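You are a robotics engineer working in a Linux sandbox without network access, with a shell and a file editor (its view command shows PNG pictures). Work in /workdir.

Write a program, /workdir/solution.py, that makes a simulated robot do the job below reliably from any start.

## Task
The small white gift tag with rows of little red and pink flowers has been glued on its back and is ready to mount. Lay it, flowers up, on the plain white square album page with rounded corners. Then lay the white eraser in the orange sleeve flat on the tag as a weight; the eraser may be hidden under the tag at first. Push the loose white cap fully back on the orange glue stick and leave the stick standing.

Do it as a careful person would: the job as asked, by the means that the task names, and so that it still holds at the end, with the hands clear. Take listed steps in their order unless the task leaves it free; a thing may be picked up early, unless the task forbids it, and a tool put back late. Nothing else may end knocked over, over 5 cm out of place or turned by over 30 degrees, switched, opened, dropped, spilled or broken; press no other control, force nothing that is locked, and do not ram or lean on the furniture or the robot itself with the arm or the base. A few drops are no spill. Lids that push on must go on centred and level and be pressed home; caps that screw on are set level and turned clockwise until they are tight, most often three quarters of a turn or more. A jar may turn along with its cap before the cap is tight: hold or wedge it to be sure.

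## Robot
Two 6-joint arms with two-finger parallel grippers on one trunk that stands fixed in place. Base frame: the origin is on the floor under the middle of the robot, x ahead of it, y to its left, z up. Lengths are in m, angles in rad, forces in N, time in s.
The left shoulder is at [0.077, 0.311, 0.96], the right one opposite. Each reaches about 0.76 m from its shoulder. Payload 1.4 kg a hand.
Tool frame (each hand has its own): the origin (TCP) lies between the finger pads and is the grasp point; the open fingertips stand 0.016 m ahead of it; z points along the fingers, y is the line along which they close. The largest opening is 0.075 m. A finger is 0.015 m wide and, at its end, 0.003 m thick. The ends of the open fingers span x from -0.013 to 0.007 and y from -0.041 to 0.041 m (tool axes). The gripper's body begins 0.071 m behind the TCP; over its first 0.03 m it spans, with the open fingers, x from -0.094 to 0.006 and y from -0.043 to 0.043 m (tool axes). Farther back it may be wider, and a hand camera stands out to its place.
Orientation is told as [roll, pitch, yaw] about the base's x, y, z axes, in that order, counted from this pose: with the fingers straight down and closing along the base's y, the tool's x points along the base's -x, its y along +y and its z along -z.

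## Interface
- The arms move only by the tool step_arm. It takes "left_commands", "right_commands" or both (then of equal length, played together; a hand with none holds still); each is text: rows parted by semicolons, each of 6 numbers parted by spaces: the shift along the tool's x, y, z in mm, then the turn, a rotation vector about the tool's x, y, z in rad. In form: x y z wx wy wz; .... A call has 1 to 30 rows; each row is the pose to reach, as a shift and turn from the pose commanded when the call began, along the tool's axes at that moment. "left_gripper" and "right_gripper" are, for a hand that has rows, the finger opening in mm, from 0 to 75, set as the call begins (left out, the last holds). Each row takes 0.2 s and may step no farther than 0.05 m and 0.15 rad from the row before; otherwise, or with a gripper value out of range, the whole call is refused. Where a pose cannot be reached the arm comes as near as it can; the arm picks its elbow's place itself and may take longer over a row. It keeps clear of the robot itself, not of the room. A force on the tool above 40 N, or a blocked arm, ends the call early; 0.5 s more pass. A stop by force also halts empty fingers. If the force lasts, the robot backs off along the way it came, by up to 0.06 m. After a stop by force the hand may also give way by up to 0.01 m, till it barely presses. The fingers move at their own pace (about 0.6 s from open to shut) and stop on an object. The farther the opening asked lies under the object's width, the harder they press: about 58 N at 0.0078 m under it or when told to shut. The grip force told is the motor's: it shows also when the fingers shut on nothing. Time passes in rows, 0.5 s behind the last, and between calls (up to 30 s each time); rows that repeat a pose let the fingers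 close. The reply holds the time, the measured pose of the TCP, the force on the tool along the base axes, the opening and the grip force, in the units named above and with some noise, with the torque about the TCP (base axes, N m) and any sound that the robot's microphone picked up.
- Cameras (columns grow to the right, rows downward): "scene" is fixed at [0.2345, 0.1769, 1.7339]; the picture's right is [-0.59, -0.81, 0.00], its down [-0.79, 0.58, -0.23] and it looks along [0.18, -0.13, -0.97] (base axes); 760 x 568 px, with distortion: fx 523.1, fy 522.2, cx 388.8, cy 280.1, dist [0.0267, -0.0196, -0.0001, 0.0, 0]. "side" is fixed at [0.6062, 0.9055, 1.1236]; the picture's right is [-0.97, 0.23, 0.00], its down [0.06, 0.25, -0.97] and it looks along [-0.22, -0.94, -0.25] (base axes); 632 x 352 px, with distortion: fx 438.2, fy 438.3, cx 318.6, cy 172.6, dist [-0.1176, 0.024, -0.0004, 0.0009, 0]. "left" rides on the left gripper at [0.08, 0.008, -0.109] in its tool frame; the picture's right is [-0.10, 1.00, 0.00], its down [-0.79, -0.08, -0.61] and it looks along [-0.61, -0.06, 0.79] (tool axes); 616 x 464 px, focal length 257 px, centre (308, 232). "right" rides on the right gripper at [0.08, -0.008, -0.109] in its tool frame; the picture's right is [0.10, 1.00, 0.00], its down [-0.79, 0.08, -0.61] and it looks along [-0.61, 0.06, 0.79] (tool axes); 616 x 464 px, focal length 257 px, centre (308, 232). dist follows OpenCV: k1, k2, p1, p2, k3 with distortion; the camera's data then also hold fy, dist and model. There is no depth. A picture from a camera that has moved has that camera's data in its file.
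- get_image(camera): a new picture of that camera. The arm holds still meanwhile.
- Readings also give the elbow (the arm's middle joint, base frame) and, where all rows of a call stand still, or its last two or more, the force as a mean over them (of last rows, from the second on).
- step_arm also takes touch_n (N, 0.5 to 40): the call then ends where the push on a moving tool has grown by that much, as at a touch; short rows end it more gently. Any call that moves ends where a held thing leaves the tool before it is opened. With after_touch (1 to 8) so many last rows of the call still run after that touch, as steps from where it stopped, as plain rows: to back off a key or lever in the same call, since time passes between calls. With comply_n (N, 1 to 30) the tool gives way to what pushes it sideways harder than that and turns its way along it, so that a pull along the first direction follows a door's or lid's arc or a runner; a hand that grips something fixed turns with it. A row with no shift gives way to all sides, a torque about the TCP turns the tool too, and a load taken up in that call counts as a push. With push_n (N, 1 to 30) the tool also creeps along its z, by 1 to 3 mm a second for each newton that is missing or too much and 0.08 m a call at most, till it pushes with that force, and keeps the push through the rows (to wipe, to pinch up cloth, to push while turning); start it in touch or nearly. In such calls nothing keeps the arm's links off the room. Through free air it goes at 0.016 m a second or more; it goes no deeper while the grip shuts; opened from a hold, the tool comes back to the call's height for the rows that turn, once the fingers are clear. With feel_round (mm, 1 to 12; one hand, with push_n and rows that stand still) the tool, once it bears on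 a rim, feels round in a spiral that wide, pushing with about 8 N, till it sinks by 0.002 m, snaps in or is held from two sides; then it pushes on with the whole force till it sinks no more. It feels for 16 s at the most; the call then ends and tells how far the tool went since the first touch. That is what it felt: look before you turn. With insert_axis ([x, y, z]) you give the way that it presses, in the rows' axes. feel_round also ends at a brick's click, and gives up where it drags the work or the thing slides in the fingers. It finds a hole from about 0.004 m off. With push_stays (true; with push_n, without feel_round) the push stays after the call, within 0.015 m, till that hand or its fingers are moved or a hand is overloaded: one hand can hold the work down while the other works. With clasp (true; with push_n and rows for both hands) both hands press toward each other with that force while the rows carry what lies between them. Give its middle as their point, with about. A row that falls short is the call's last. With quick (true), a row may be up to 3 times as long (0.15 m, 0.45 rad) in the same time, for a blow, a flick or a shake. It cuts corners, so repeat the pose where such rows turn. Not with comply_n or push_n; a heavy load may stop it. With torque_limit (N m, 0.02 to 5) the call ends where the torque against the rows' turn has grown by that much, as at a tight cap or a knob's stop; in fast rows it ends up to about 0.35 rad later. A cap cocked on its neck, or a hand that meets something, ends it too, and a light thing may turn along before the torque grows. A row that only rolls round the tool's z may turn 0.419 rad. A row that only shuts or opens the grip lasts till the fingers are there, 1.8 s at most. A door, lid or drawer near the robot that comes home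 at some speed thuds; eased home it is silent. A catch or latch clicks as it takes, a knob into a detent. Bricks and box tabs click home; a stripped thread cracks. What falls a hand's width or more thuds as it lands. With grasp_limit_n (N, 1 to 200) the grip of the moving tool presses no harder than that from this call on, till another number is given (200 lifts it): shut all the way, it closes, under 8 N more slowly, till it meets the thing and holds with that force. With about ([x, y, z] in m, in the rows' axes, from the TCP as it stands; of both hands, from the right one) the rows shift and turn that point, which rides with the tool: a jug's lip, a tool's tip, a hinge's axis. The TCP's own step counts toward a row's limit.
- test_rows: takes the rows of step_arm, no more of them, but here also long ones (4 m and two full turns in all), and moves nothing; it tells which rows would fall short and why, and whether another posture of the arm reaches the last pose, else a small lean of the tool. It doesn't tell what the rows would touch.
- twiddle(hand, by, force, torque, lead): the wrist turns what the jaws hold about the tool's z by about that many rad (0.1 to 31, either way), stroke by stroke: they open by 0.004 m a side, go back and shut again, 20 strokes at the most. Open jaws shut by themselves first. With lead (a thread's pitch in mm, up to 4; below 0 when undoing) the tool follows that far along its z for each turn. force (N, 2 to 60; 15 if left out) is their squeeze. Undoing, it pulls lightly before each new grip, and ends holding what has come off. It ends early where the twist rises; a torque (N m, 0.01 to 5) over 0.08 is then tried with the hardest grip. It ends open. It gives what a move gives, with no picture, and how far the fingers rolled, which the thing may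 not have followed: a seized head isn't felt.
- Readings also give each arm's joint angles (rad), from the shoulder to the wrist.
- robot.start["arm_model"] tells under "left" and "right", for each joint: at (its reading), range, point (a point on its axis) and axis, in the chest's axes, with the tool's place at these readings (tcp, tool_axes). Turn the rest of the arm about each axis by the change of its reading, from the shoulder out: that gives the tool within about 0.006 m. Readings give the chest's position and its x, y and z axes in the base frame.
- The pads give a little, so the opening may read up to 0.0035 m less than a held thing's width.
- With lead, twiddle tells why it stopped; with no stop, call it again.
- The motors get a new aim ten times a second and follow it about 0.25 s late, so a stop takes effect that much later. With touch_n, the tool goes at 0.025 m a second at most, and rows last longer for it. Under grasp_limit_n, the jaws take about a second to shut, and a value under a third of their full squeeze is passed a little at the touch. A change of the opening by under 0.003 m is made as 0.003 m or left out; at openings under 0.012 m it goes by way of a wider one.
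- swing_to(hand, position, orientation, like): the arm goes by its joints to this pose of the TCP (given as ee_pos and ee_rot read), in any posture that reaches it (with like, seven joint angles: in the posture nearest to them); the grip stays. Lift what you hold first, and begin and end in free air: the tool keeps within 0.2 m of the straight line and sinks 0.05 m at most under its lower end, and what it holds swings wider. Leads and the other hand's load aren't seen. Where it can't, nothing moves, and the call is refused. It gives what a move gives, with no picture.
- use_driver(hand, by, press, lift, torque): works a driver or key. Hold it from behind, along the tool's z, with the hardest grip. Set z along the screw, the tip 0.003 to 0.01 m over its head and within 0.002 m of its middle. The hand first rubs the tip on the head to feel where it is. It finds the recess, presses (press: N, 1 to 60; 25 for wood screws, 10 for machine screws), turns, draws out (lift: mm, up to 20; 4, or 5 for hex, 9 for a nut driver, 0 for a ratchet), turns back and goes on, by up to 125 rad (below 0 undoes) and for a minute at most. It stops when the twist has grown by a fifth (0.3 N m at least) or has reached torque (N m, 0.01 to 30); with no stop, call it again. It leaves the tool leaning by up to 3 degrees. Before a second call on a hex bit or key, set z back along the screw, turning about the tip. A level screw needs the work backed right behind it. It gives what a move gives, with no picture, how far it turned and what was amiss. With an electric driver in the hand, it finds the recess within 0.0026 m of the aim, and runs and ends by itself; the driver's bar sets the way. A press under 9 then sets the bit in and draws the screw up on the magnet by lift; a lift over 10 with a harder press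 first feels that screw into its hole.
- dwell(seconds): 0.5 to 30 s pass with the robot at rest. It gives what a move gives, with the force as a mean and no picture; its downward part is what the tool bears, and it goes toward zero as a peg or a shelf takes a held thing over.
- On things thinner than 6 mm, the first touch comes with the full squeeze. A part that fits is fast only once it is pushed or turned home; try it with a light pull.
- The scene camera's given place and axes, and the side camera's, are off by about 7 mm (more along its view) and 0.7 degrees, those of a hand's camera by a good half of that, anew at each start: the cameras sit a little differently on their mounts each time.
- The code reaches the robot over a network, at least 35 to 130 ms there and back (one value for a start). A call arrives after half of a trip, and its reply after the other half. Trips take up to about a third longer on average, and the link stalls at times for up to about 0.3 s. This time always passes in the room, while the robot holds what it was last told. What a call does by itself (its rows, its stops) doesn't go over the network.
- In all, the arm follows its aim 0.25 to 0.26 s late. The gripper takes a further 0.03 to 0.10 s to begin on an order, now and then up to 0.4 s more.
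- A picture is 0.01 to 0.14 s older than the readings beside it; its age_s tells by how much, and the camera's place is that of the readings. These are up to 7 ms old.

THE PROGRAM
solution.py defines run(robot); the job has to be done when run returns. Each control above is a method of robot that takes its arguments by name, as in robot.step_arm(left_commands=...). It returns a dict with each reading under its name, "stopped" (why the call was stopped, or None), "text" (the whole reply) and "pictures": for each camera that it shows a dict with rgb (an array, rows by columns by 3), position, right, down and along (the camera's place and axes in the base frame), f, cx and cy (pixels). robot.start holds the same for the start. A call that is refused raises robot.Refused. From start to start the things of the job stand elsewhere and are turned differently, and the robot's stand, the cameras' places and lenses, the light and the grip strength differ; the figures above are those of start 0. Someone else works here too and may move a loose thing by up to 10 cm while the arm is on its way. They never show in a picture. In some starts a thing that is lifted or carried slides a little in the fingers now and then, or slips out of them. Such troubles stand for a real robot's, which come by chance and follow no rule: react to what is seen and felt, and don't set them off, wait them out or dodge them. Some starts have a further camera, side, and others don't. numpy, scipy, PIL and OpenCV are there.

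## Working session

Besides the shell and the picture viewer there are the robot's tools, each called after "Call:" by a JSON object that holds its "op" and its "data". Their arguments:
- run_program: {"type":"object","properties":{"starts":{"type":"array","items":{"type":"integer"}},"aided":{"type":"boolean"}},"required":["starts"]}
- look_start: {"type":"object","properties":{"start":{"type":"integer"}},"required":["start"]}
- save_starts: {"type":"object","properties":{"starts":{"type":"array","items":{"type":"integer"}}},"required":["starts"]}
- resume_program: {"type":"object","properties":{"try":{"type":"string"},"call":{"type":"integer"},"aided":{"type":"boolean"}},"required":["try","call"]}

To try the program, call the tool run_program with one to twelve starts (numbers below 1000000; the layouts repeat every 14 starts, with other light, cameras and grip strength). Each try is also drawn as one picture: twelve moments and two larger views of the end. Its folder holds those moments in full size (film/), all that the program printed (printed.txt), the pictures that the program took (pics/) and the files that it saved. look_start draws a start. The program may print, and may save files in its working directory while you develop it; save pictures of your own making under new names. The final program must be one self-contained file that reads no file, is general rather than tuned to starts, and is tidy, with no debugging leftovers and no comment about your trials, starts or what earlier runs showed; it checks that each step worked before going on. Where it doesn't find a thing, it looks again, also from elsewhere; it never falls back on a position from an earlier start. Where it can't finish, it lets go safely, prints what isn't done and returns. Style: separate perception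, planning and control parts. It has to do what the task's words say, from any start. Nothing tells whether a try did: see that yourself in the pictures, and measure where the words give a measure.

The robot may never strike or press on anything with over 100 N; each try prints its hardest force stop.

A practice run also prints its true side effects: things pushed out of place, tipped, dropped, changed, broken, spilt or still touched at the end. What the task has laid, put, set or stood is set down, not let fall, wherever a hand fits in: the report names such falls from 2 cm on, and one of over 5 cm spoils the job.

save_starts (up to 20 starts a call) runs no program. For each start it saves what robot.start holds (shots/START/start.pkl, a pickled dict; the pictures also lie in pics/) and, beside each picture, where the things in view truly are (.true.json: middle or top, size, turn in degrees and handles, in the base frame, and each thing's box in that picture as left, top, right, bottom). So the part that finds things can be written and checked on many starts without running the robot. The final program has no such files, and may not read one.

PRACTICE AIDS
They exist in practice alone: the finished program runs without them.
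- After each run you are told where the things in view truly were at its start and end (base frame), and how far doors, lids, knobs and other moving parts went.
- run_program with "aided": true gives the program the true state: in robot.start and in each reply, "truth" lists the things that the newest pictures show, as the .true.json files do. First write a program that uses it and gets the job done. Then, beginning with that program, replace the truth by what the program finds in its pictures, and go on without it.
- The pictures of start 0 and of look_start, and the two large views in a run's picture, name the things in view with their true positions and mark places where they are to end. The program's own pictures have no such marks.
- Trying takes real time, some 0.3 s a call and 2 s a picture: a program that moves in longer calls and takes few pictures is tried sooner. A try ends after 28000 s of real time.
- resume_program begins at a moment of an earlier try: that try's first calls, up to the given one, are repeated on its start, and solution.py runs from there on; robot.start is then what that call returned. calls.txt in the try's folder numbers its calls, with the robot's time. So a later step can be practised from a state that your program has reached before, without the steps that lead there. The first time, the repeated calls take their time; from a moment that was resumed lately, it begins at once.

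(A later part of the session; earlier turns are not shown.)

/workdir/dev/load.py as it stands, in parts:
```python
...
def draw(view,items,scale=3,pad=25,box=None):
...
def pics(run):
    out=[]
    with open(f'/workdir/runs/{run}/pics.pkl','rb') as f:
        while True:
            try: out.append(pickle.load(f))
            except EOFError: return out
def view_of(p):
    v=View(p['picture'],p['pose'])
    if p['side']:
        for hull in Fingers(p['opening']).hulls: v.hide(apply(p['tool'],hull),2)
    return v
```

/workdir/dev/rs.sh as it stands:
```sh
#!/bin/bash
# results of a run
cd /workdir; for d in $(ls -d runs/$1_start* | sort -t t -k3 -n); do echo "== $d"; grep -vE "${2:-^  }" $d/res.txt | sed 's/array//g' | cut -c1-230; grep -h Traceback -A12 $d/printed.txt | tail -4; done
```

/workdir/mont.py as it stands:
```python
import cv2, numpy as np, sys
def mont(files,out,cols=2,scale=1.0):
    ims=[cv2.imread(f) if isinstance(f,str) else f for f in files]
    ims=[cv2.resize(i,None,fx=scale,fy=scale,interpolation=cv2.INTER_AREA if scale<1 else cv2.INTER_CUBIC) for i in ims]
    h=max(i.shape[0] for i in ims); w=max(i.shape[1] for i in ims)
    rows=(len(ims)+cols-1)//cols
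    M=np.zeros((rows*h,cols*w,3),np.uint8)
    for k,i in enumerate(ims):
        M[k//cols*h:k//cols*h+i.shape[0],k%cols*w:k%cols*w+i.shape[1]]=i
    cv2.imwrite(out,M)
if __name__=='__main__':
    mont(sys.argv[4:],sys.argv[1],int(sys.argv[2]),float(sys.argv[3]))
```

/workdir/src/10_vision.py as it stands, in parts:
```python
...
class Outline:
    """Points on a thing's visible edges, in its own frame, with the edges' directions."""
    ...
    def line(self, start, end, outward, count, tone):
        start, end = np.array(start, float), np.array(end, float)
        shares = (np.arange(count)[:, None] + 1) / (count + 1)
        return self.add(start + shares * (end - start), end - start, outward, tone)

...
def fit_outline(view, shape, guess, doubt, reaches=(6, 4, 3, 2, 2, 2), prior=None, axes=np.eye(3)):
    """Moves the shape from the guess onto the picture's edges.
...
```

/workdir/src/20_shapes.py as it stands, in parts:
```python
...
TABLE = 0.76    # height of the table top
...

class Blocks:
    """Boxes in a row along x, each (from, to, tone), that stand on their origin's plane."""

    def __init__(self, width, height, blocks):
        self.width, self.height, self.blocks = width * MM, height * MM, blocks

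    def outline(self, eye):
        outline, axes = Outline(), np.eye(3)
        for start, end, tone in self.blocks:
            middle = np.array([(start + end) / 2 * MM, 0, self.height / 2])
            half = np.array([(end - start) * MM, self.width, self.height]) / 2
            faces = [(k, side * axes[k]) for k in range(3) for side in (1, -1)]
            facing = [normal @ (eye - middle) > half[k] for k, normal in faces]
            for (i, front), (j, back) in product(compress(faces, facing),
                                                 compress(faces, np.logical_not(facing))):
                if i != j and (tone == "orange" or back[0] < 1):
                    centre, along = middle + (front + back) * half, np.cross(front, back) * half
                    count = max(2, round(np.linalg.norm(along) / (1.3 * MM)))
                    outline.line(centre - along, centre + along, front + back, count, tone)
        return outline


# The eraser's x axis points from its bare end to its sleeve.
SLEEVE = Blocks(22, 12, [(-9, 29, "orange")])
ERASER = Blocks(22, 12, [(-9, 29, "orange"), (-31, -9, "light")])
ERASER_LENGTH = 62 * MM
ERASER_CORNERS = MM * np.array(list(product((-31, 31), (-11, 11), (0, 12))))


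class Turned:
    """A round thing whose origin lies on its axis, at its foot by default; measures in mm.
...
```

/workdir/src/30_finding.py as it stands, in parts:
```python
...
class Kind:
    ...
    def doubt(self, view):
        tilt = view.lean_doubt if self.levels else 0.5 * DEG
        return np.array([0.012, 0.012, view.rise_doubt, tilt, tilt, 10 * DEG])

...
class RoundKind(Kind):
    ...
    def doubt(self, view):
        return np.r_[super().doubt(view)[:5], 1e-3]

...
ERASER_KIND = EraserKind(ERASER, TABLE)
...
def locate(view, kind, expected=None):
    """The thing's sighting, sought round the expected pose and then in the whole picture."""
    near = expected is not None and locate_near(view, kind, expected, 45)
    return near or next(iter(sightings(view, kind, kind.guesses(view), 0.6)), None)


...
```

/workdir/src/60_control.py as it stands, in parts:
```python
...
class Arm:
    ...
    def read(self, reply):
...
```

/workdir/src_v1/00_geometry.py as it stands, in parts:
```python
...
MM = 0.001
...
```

```bash
cd /workdir && dev/rs.sh 030 XXX | cut -c1-170
```

```text
== runs/030_start1
tag on page [-0.65 -3.6 ] 1 ('true', ([ 5., -1.,  1.]), -91.0, -2.0)
TROUBLE the left hand does not get to its place tag[473,-15,761]-91/0 page[468,-14,760]-2/0 eraser[500,260,766]-90/0 stick[477,-237,803]-41/0 cap[440,-150,777]-90/0
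  slid [ 0.47  0.95  0.02 -0.53 -0.54  0.18]
  slid [ 0.02  0.01 -0.17 -0.03  1.33 -0.03]
eraser [2.03 3.08 2.9 ] ('true', ([-6., -4.,  6.]), -92.0, -91.0)
  slid [-0.27  0.1  -0.67  0.04 -2.34  0.07]
  over neck [  1.82   1.65 -11.33] (([-14.,  -4.,  62.]),)
  over neck [-0.37 -1.58 -0.24] (([-13.,  -1.,  51.]),)
  over neck [ 1.27 -1.01 -0.91] (([-14.,  -2.,  52.]),)
  dragged (([-5.,  0., 50.]),) ((0.853, 21), 4)
  depth 2.3 tilt [7.68 0.6  0.  ]  ((0.852, 2), 8)
  depth 7.3 tilt [-0.2   0.95  0.  ]  ((0.845, 1), 1)
  depth 11.5 tilt [-0.31  0.31  0.  ]  ((0.842, 1), 1)
  depth 11.5 tilt [0.44 0.52 0.  ]  ((0.842, 1), 1)
  depth 13.0 tilt [0.05 0.25 0.  ] snap ((0.841, 1), 1)
  depth 12.7 tilt [-0.06  0.24  0.  ]  ((0.841, 1), 1)
END tag[474,-13,761]-91/0 page[468,-12,760]-3/0 eraser[468,-17,767]-92/0 stick[476,-237,803]-41/0 cap[476,-237,841]-98/0
== runs/030_start2
tag on page [-6.54  2.42] 3 ('true', ([-1., -1.,  1.]), -134.0, 44.0)
TROUBLE the eraser has moved tag[593,104,761]-134/0 page[594,105,760]44/0 eraser[501,342,766]-90/0 stick[596,-162,803]-56/0 cap[440,-150,777]-90/0
  slid [-0.28  0.6  -0.17  0.12 -0.17 -0.54]
eraser [ 0.44  1.68 -4.92] ('true', ([-9.,  5.,  6.]), -133.0, -134.0)
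  slid [-0.45 -0.02 -0.48  0.17 -1.15 -0.07]
  over neck [-2.07  1.71 -6.  ] (([-10.,  -5.,  57.]),)
  over neck [-1.04  2.73 -1.34] (([-12.,  -6.,  52.]),)
  over neck [-1.37 -0.25  2.1 ] (([-13.,  -3.,  50.]),)
  over neck [ 0.85 -0.34  1.91] (([-15.,  -4.,  50.]),)
  over neck [ 1.09 -0.19  1.8 ] (([-15.,  -4.,  50.]),)
  over neck [ 1.14 -0.68  1.36] (([-16.,  -3.,  50.]),)
  dragged (([-6., -1., 48.]),) ((0.851, 22), 2)
  depth 2.7 tilt [ 0.77 -1.17  0.  ]  ((0.85, 1), 1)
  depth 7.5 tilt [-1.11 -0.67  0.  ]  ((0.846, 1), 2)
  depth 11.1 tilt [ 0.97 -0.45  0.  ]  ((0.842, 0), 0)
  depth 11.1 tilt [ 1.16 -0.6   0.  ]  ((0.842, 1), 0)
  depth 12.6 tilt [ 0.83 -0.57  0.  ] snap ((0.841, 1), 0)
  depth 12.4 tilt [ 0.47 -0.43  0.  ]  ((0.841, 1), 1)
END tag[593,104,761]-134/0 page[594,105,760]44/0 eraser[584,109,767]-133/0 stick[595,-163,803]-55/0 cap[595,-163,841]-97/0
== runs/030_start3
tag on page [-4.85 -1.65] 0 ('true', ([ 2., -4.,  1.]), -136.0, 136.0)
  slid [ 1.48  0.6   0.53 -0.91 -1.61 -0.15]
  slid [-0.03 -0.1  -0.21  0.06  1.24 -0.23]
  slid [ 0.36 -0.14  0.05  0.34  1.43 -0.02]
eraser [-0.07  0.47  2.83] ('true', ([-8.,  2.,  6.]), -133.0, -136.0)
  slid [-0.18 -0.08 -0.38  0.26 -0.34 -0.12]
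  over neck [  1.15  -1.18 -10.13] (([-13.,  -4.,  61.]),)
  over neck [ 0.58 -1.09  1.41] (([-13.,  -4.,  49.]),)
  over neck [-0.79 -0.95  1.36] (([-12.,  -4.,  50.]),)
  over neck [ 0.3  -0.8   1.11] (([-14.,  -4.,  50.]),)
  dragged (([-5., -2., 49.]),) ((0.852, 22), 3)
  depth 1.1 tilt [ 3.44 -0.56  0.  ]  ((0.853, 1), 3)
  depth 0.5 tilt [ 0.96 -0.53  0.  ]  ((0.853, 0), 1)
  depth 7.7 tilt [-1.61 -0.33  0.  ]  ((0.846, 1), 2)
  depth 11.1 tilt [ 0.27 -0.3   0.  ]  ((0.842, 0), 0)
  depth 12.6 tilt [ 0.33 -0.21  0.  ] snap ((0.841, 0), 0)
  depth 12.4 tilt [ 0.21 -0.26  0.  ]  ((0.841, 1), 0)
END tag[533,72,761]-136/0 page[531,76,760]136/0 eraser[525,74,767]-133/0 stick[544,-124,803]-104/0 cap[544,-124,841]-91/0
== runs/030_start4
tag on page [-4.15 -3.25] -10 ('true', ([ 1., -1.,  1.]), -90.0, -80.0)
TROUBLE the eraser has moved tag[589,-78,761]-90/0 page[588,-77,760]-80/0 eraser[430,193,766]-99/0 stick[453,-326,803]-100/0 cap[440,-200,777]-90/0
  slid [ 0.33  0.45  0.24  0.23 -0.98 -0.43]
  slid [ 0.12 -0.19  0.08  0.58  1.16  0.47]
  slid [-0.01  0.18 -0.11 -0.38 -1.16 -0.21]
eraser [-0.41  1.86 -0.19] ('true', ([-11.,  -2.,   5.]), -101.0, -90.0)
  slid [-0.77 -0.13 -0.64  0.1  -1.03 -0.01]
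  over neck [ 0.87 -0.75 -6.05] (([-13.,   2.,  56.]),)
  over neck [-1.51 -0.09  1.76] (([-12.,   1.,  50.]),)
  over neck [ 2.14 -0.37 -0.48] (([-14.,   1.,  51.]),)
  dragged (([-4.,  0., 49.]),) ((0.852, 21), 4)
  depth 0.6 tilt [ 3.05 -0.06  0.  ]  ((0.853, 1), 3)
  depth 0.3 tilt [2.03 0.1  0.  ]  ((0.853, 1), 2)
  depth 0.3 tilt [2.1  0.48 0.  ]  ((0.853, 1), 2)
TROUBLE the cap has not gone over the neck tag[590,-78,761]-90/0 page[588,-77,760]-80/0 eraser[579,-80,766]-101/0 stick[455,-326,803]-100/2 cap[456,-326,853]-112/1
TROUBLE the glue stick is no longer in its place tag[590,-78,761]-90/0 page[588,-77,760]-80/0 eraser[579,-80,766]-101/0 stick[450,-326,835]-100/1 cap[451,-326,881]-112/2
TROUBLE the glue stick is not to be seen tag[590,-78,761]-90/0 page[588,-77,760]-80/0 eraser[579,-80,766]-101/0 stick[-102,465,13]58/90 cap[414,49,887]-63/3
TROUBLE the glue stick is not to be seen tag[590,-78,761]-90/0 page[588,-77,760]-80/0 eraser[579,-80,766]-101/0 stick[-102,465,13]58/90 cap[414,50,888]-63/3
TROUBLE the glue stick is not to be seen tag[590,-78,761]-90/0 page[588,-77,760]-80/0 eraser[579,-80,766]-101/0 stick[-102,465,13]58/90 cap[413,48,887]-62/3
GAVE UP
== runs/030_start5
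tag on page [-4.13  2.99] -2 ('true', ([1., 1., 1.]), -137.0, 45.0)
  slid [ 1.22  0.57  0.45 -0.6  -1.25 -0.23]
  slid [-0.05 -0.02 -0.27 -0.28  1.23 -0.07]
  slid [ 0.24  0.02 -0.14 -0.22 -1.61 -0.14]
eraser [-0.16  2.1  -1.39] ('true', ([-9.,  5.,  6.]), -136.0, -137.0)
  over neck [  9.66   3.05 -12.26] (([-16.,  -6.,  61.]),)
  over neck [-4.97  0.55  2.02] (([-7., -2., 49.]),)
  slid [-0.24  0.08 -0.42 -0.31 -1.54  0.22]
  over neck [2.56 0.98 0.97] (([-13.,  -3.,  49.]),)
  dragged (([-3.,  0., 47.]),) ((0.851, 19), 7)
  depth 1.9 tilt [7.99 0.29 0.  ]  ((0.852, 2), 9)
  depth 10.8 tilt [-0.27  0.47  0.  ]  ((0.843, 4), 1)
  depth 11.7 tilt [1.16 0.21 0.  ]  ((0.842, 3), 2)
  depth 11.9 tilt [0.68 0.25 0.  ]  ((0.842, 3), 2)
  depth 12.8 tilt [1.75 0.57 0.  ] snap ((0.841, 3), 3)
  depth 12.9 tilt [1.76 0.43 0.  ]  ((0.841, 3), 3)
END tag[454,8,761]-137/0 page[453,7,760]45/0 eraser[445,13,767]-136/0 stick[591,-196,803]0/0 cap[591,-196,841]-94/0
```

```bash
cd /workdir && grep -B22 -m1 "RES TROUBLE" runs/030_start1/dev.txt | cut -c1-150; echo; grep -A26 -m1 "plan lay the tag" runs/030_start1/dev.txt | cut -c1-150
```

```text
    l t 40.6 p [272.2 473.  999.4] lag [-2.2 -3.   0.6] lead [ -1. -12.  10.   3.  -9.   1.] F [4.  2.3 1.8] w 74.9 g 0.1  
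    l t 41.4 p [272.1 473.  999.4] lag [-2.1 -3.   0.6] lead [ -2. -13.  11.   2. -10.   0.] F [2.3 1.3 1.9] w 74.9 g 0.1  
    l t 42.7 p [461.4 262.9 907.3] lag [-2.7  0.4 -7.3] lead [-1. 11. 11. -4. -1. -0.] F [-1.7 -0.4  0.9] w 74.9 g 0.1  
    l t 43.7 p [458.3 262.6 897.7] lag [-1.2  0.8 -4.1] lead [-3.  7.  5. -3. -2.  2.] F [-1.5 -0.4  1.5] w 74.9 g 0.1  
    PIC 10 left
    fits eraser [(0.62, 1.0, 1), (0.61, 1.0, 1), (0.38, 1.0, 1)]
  plan move the eraser score 1.00 [(-1, 62), (0, 62)]
    l t 46.5 p [499.5 264.4 809.3] lag [-1.9  2.9 -6. ] lead [-4. 12.  6. -9.  6.  6.] F [-1.2 -0.1  1.6] w 74.9 g 0.0  
    PIC 11 left
    fits eraser [(0.58, 1.0, 1), (0.58, 1.0, 1), (0.35, 1.0, 1)]
  track eraser [ 1.86 -4.98  0.    2.16  1.03  1.34]
  plan move the eraser score 1.00 [(1, 62), (0, 62)]
    l t 48.2 p [495.1 260.9 789.9] lag [-3.5 -0.7 -6.1] lead [ 5. 11.  9. -8.  9.  7.] F [-0.9  0.7  2. ] w 74.9 g 0.1  
    PIC 12 left
    fits eraser [(0.6, 1.0, 1), (0.6, 1.0, 1), (0.6, 1.0, 1)]
  track eraser [ 0.39 -3.01  0.    0.28  0.15  0.06]
    l t 49.7 p [492.4 259.9 779.2] lag [ 4.3 -3.  -5.4] lead [  3.  21.  -1. -34.  -5.   8.] F [-6.4  1.1  5.2] w 74.9 g 0.1  
    l t 50.7 p [492.5 259.8 779.3] lag [ 3.5 -3.5 -6. ] lead [  2.  21.   1. -34. -12.   6.] F [-2.   0.4  5.6] w 74.9 g 0.0  
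    l t 51.7 p [492.6 259.8 779.4] lag [ 2.9 -3.8 -6.4] lead [  2.  22.   0. -32. -13.   4.] F [-0.9  0.6  4.7] w 74.9 g 0.1  
    l t 52.7 p [492.6 260.1 779.4] lag [ 5. -4. -5.] lead [  3.  22.  -5. -31. -13.   1.] F [-3.9  0.4  4.1] w 74.9 g 0.0  
    l t 53.8 p [492.6 260.4 779.3] lag [ 5.1 -4.8 -4.8] lead [  4.  21.  -3. -35. -15.   0.] F [-9.   1.7  4.5] w 74.9 g 0.0  
    l t 54.8 p [492.5 260.  779.2] lag [ 2.3 -4.  -6.6] lead [  3.  20.   4. -34. -14.  -2.] F [-5.5  1.8  5.1] w 74.9 g 0.0  
RES TROUBLE the left hand does not get to its place tag[473,-15,761]-91/0 page[468,-14,760]-2/0 eraser[500,260,766]-90/0 stick[477,-237,803]-41/0 cap[

  plan lay the tag score 0.87 [(358, 31)]
    l t 24.4 p [403.1 -11.4 815.7] lag [-0.1  0.3 -2.8] lead [ 1. 10. -5.  2.  4. -2.] F [-1.4  2.9  1.5] w 0.0 g 11.8  
    PIC 6 left
    fits album page [(0.97, 0.58, 1), (0.97, 0.58, 1), (0.97, 0.61, 1)]
  track album page [  3.34 -11.03   0.    -0.     0.     2.3 ]
  plan lay the tag score 0.86 [(0, 31)]
    l t 26.4 p [427.5 -23.4 797.6] lag [-0.1  0.7 -3.5] lead [-1.  8. -3.  2. -1.  4.] F [-2.4  5.3  1.7] w 0.0 g 12.1  
    PIC 7 left
    fits album page [(0.98, 0.58, 1), (0.98, 0.58, 1), (0.98, 0.61, 1)]
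  track album page [1.37 0.32 0.   0.   0.   0.2 ]
    l t 27.6 p [427.5 -22.2 789.9] lag [ 1.8  0.  -3.5] lead [ -3.  15. -10.  -5.   3.   3.] F [-3.2  2.8  2.6] w 0.0 g 10.5  
    l t 29.0 p [428.3 -22.5 789.3] lag [ 1.   0.3 -2.9] lead [-2. 11. -6. -6.  3.  1.] F [-1.3  2.8  2.4] w 7.9 g 0.0  
    l t 31.9 p [405.4 -23.4 784.1] lag [-1.4  0.2  5.5] lead [  4. -15.  11.  -7.  10.   2.] F [ 2.6 -3.2 -3. ] w 13.9 g 0.1  
    l t 33.0 p [396.5 -23.7 812.2] lag [-0.6  0.8  6.2] lead [  2. -17.   7.   2.   8.   0.] F [ 2.1 -2.2 -2.3] w 13.9 g 0.0  
    l t 34.2 p [395.5 -22.8 811.7] lag [ 0.4 -0.1  6.7] lead [  0. -17.   3.   4.   5.  -1.] F [ 1.9 -3.  -1.1] w 74.9 g 0.1  
    l t 36.5 p [396.4 -21.9 899.1] lag [-0.1 -2.4  8.2] lead [  3. -15.  -8.   8.   2.  -1.] F [ 1.5 -1.4 -2.4] w 74.9 g 0.0  
    l t 37.6 p [422.    2.3 898. ] lag [-0.2  0.1  2. ] lead [-2. -2. -5.  7. -6.  2.] F [ 0.6 -1.  -1.3] w 74.9 g 0.1  
    l t 38.6 p [422.6   3.6 899.1] lag [ 0.3 -1.9  9.2] lead [  2. -17.  -6.   4.  -1.   8.] F [ 1.3 -0.4 -1.9] w 74.9 g 0.0  
    PIC 8 left
    fits album page [(0.99, 1.0, 1), (0.99, 1.0, 1), (0.75, 1.0, 1)]
    PIC 9 left
    flowers [array([45., 64.])]
RES tag on page [-0.65 -3.6 ] 1 ('true', array([ 5., -1.,  1.]), -91.0, -2.0)
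    l t 40.6 p [272.2 473.  999.4] lag [-2.2 -3.   0.6] lead [ -1. -12.  10.   3.  -9.   1.] F [4.  2.3 1.8] w 74.9 g 0.1  
    l t 41.4 p [272.1 473.  999.4] lag [-2.1 -3.   0.6] lead [ -2. -13.  11.   2. -10.   0.] F [2.3 1.3 1.9] w 74.9 g 0.1  
    l t 42.7 p [461.4 262.9 907.3] lag [-2.7  0.4 -7.3] lead [-1. 11. 11. -4. -1. -0.] F [-1.7 -0.4  0.9] w 74.9 g 0.1  
    l t 43.7 p [458.3 262.6 897.7] lag [-1.2  0.8 -4.1] lead [-3.  7.  5. -3. -2.  2.] F [-1.5 -0.4  1.5] w 74.9 g 0.1  
```

```bash
cd /workdir && cat > dev/b4.py <<'E'
from load import *
def cases():
    for s in (1,2,3,4,5):
        P=pics('030_start%d'%s)
        for k,p in enumerate(P):
            T=p['truth']
            if p['side']=='left' and p['opening']>.07 and 'eraser' in T and T['eraser']['centre'][1]>.17 and k>8:
                v=view_of(p); f=locate(v,ERASER_KIND)
                if f: yield s,k,p,v,f
if __name__=='__main__':
    ims=[]
    for s,k,p,v,f in cases():
        g=fit_outline(v,SLEEVE,f.pose,ERASER_KIND.doubt(v))
        print(s,k,round(f.quality,2),round(g.quality,2),(f.position-[0,0,TABLE])/MM,(g.position-f.position)/MM)
        if (s,k) in((1,10),(1,12),(3,11),(3,12),(5,11),(5,12)): ims.append(draw(v,[(ERASER,g.pose)],4.5,12))
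    mont(ims,'v/a.png',2,1)
E
python3 dev/b4.py
```

```text
1 10 0.62 0.9 [500.78 265.4   -8.51] [ 1.03  0.35 -1.43]
1 11 0.58 0.92 [502.59 260.42   2.99] [ 0.2   0.19 -0.19]
1 12 0.6 0.92 [502.99 257.41   0.03] [ 0.19  0.13 -0.15]
1 13 0.64 0.9 [501.05 265.05  -1.9 ] [ 0.75  0.29 -1.11]
1 14 0.58 0.91 [502.88 260.11   1.56] [ 0.31  0.22 -0.28]
1 15 0.6 0.91 [502.9  257.03   0.5 ] [ 0.08  0.1  -0.07]
2 10 0.65 0.94 [500.45 260.08  -3.05] [ 0.47  0.16 -0.51]
2 11 0.56 0.68 [503.94 341.63   0.22] [ 0.8   0.95 -0.61]
2 12 0.72 0.95 [501.96 340.79   0.41] [ 0.71  0.2  -1.05]
2 13 0.6 0.91 [502.14 342.17   0.26] [ 0.35  0.08 -0.12]
2 14 0.62 0.93 [502.32 342.43  -0.45] [0.25 0.   0.03]
3 10 0.62 0.89 [503.39 261.85  -4.21] [ 2.11  0.33 -2.69]
3 11 0.58 0.9 [502.49 261.93   0.88] [ 0.76  0.23 -0.6 ]
3 12 0.58 0.92 [502.09 259.42   0.12] [ 0.76  0.17 -0.46]
4 10 0.63 0.95 [502.52 211.37  -5.89] [ 1.02  0.01 -1.28]
4 11 0.59 0.84 [432.59 194.15  -0.98] [-0.06 -0.02  0.07]
4 12 0.63 0.97 [431.42 192.2    1.77] [ 1.06  0.02 -1.23]
4 13 0.55 0.87 [433.38 193.61  -2.12] [ 0.67 -0.04 -0.09]
4 14 0.56 0.79 [433.87 193.35   0.1 ] [ 0.36 -0.01  0.1 ]
5 10 0.61 0.88 [504.36 209.61  -6.43] [ 1.42  0.05 -1.83]
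5 11 0.59 0.88 [502.61 208.3    2.51] [ 0.86  0.23 -0.65]
5 12 0.58 0.89 [502.64 208.13  -0.42] [ 0.95  0.23 -0.55]
```

View /workdir/v/a.png

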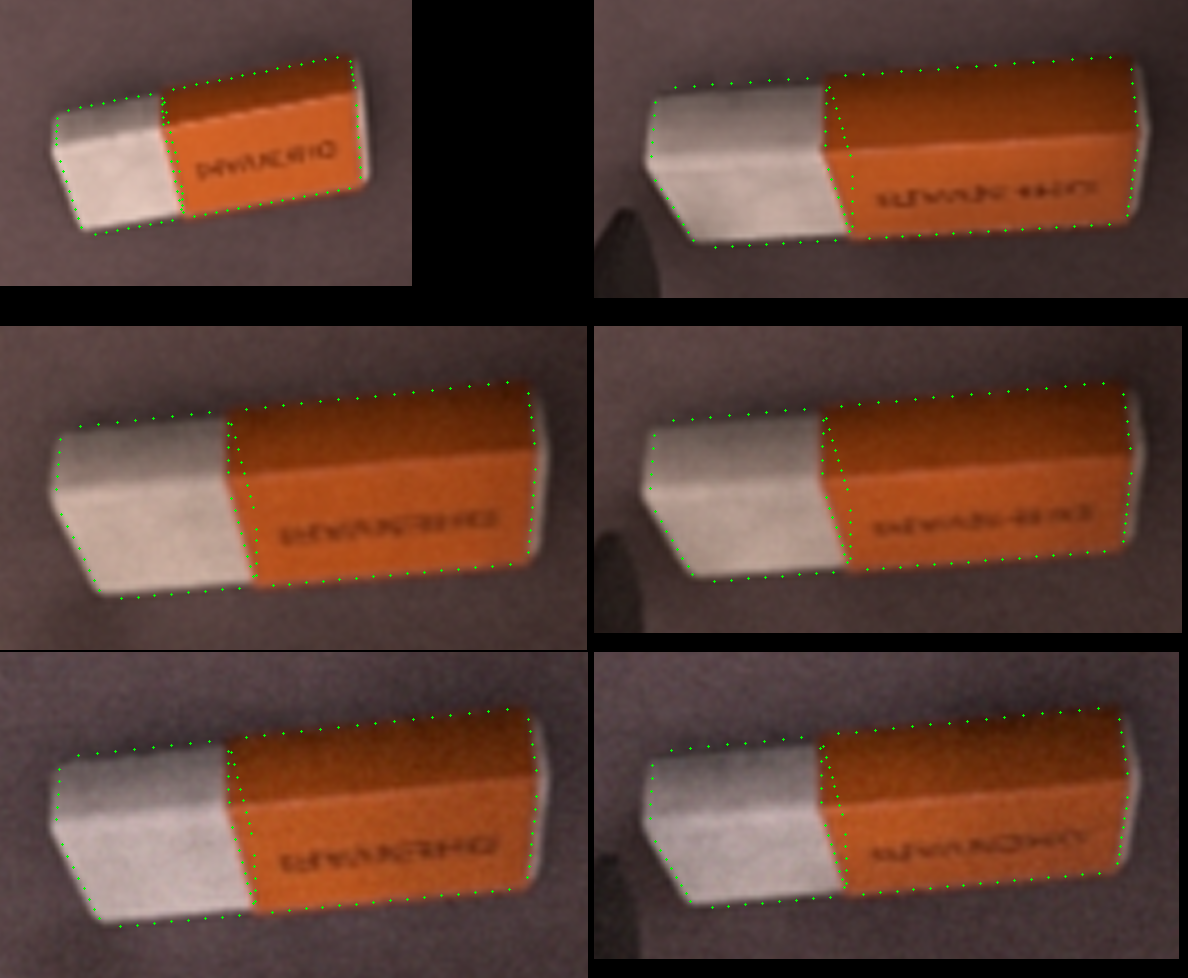

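```bash
cd /workdir && python3 - <<'E'
s=open('src/20_shapes.py').read()
a=s.index('class Blocks'); b=s.index('ERASER_LENGTH')
s=s[:a]+'''class Blocks:
    """Boxes along x, each (from, to, width, height, tone) in mm, round the axis at the given height.

    Orange ones are sleeves: they have no end faces of their own.
    """

    def __init__(self, axis_height, blocks):
        self.axis_height, self.blocks = axis_height, blocks

    def outline(self, eye):
        outline, axes = Outline(), np.eye(3)
        faces = [(k, side * axes[k]) for k in range(3) for side in (1, -1)]
        for start, end, width, height, tone in self.blocks:
            middle = MM * np.array([(start + end) / 2, 0, self.axis_height])
            half = MM * np.array([end - start, width, height]) / 2
            facing = [normal @ (eye - middle) > half[k] and (k > 0 or tone != "orange")
                      for k, normal in faces]
            for (i, front), (j, back) in product(compress(faces, facing),
                                                 compress(faces, np.logical_not(facing))):
                if i != j and (tone == "orange" or max(front[0], back[0]) < 1):
                    centre, along = middle + (front + back) * half, np.cross(front, back) * half
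                    count = max(2, round(np.linalg.norm(along) / (1.3 * MM)))
                    outline.line(centre - along, centre + along, front + back, count, tone)
        return outline


# The eraser's x axis points from its bare end to its sleeve.
SLEEVE = Blocks(6, [(-9, 29, 22, 12, "orange")])
ERASER = Blocks(6, [*SLEEVE.blocks, (-31, -9, 21.2, 11.2, "light")])
'''+s[b:]
open('src/20_shapes.py','w').write(s)
E
cat > dev/b5.py <<'E'
from b4 import *
C=list(cases())
def ev(name,sl,rb):
    sh=Blocks(6,[(*sl,'orange'),(*rb,'light')]); q=[];z=[];dz=[]
    for s,k,p,v,f in C:
        g=fit_outline(v,sh,f.pose,[.012,.012,.03,.02,.02,.2]); h=fit_outline(v,Blocks(6,sh.blocks[:1]),f.pose,[.012,.012,.03,.02,.02,.2]); q.append((g.quality,h.quality)); dz.append(h.position[2]-g.position[2])
        if k==10: z.append(g.position[2]-TABLE)
    print(name,sl,rb,'q',np.mean(q,0).round(3),'z',np.array(z)/MM,'sleeve-all dz %.2f'%(np.mean(dz)/MM))
for sl in ((-9,29,22,12),(-9,28.5,22,12),(-9,29.5,22,12),(-9,29,21.5,11.5),(-9,29,22.5,12.5)):
    ev('',sl,(-31,-9,21.2,11.2))
for rb in ((-31.5,-9,21.2,11.2),(-32,-9,21.2,11.2),(-30.5,-9,21.2,11.2),(-31.5,-9,20.5,10.5),(-31.5,-9,21,10.5),(-31.5,-9,21.6,11.6)):
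    ev('',(-9,29,22,12),rb)
E
python3 dev/b5.py
```

```text
 (-9, 29, 22, 12) (-31, -9, 21.2, 11.2) q [0.76 0.92] z [-8.13 -2.4  -4.08 -5.49 -5.89] sleeve-all dz -0.99
 (-9, 28.5, 22, 12) (-31, -9, 21.2, 11.2) q [0.78 0.91] z [-6.32 -0.71 -2.71 -3.81 -4.36] sleeve-all dz -0.71
 (-9, 29.5, 22, 12) (-31, -9, 21.2, 11.2) q [0.73 0.91] z [-9.72 -4.06 -5.14 -6.79 -7.02] sleeve-all dz -1.32
 (-9, 29, 21.5, 11.5) (-31, -9, 21.2, 11.2) q [0.69 0.88] z [-6.9  -1.63 -2.73 -4.03 -4.29] sleeve-all dz -0.65
 (-9, 29, 22.5, 12.5) (-31, -9, 21.2, 11.2) q [0.78 0.87] z [-9.35 -3.04 -6.99 -6.68 -7.41] sleeve-all dz -1.20
 (-9, 29, 22, 12) (-31.5, -9, 21.2, 11.2) q [0.81 0.92] z [-8.95 -3.43 -5.27 -6.3  -6.79] sleeve-all dz -0.36
 (-9, 29, 22, 12) (-32, -9, 21.2, 11.2) q [0.81 0.92] z [-9.89 -4.43 -6.33 -7.08 -7.62] sleeve-all dz 0.26
 (-9, 29, 22, 12) (-30.5, -9, 21.2, 11.2) q [0.69 0.92] z [-7.86 -1.48 -2.91 -4.72 -4.89] sleeve-all dz -1.59
 (-9, 29, 22, 12) (-31.5, -9, 20.5, 10.5) q [0.84 0.92] z [-8.58 -3.09 -4.82 -5.88 -6.35] sleeve-all dz -0.59
 (-9, 29, 22, 12) (-31.5, -9, 21, 10.5) q [0.88 0.92] z [-8.7  -3.21 -4.98 -6.06 -6.54] sleeve-all dz -0.53
 (-9, 29, 22, 12) (-31.5, -9, 21.6, 11.6) q [0.76 0.92] z [-9.1  -3.57 -5.43 -6.44 -6.98] sleeve-all dz -0.25
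```

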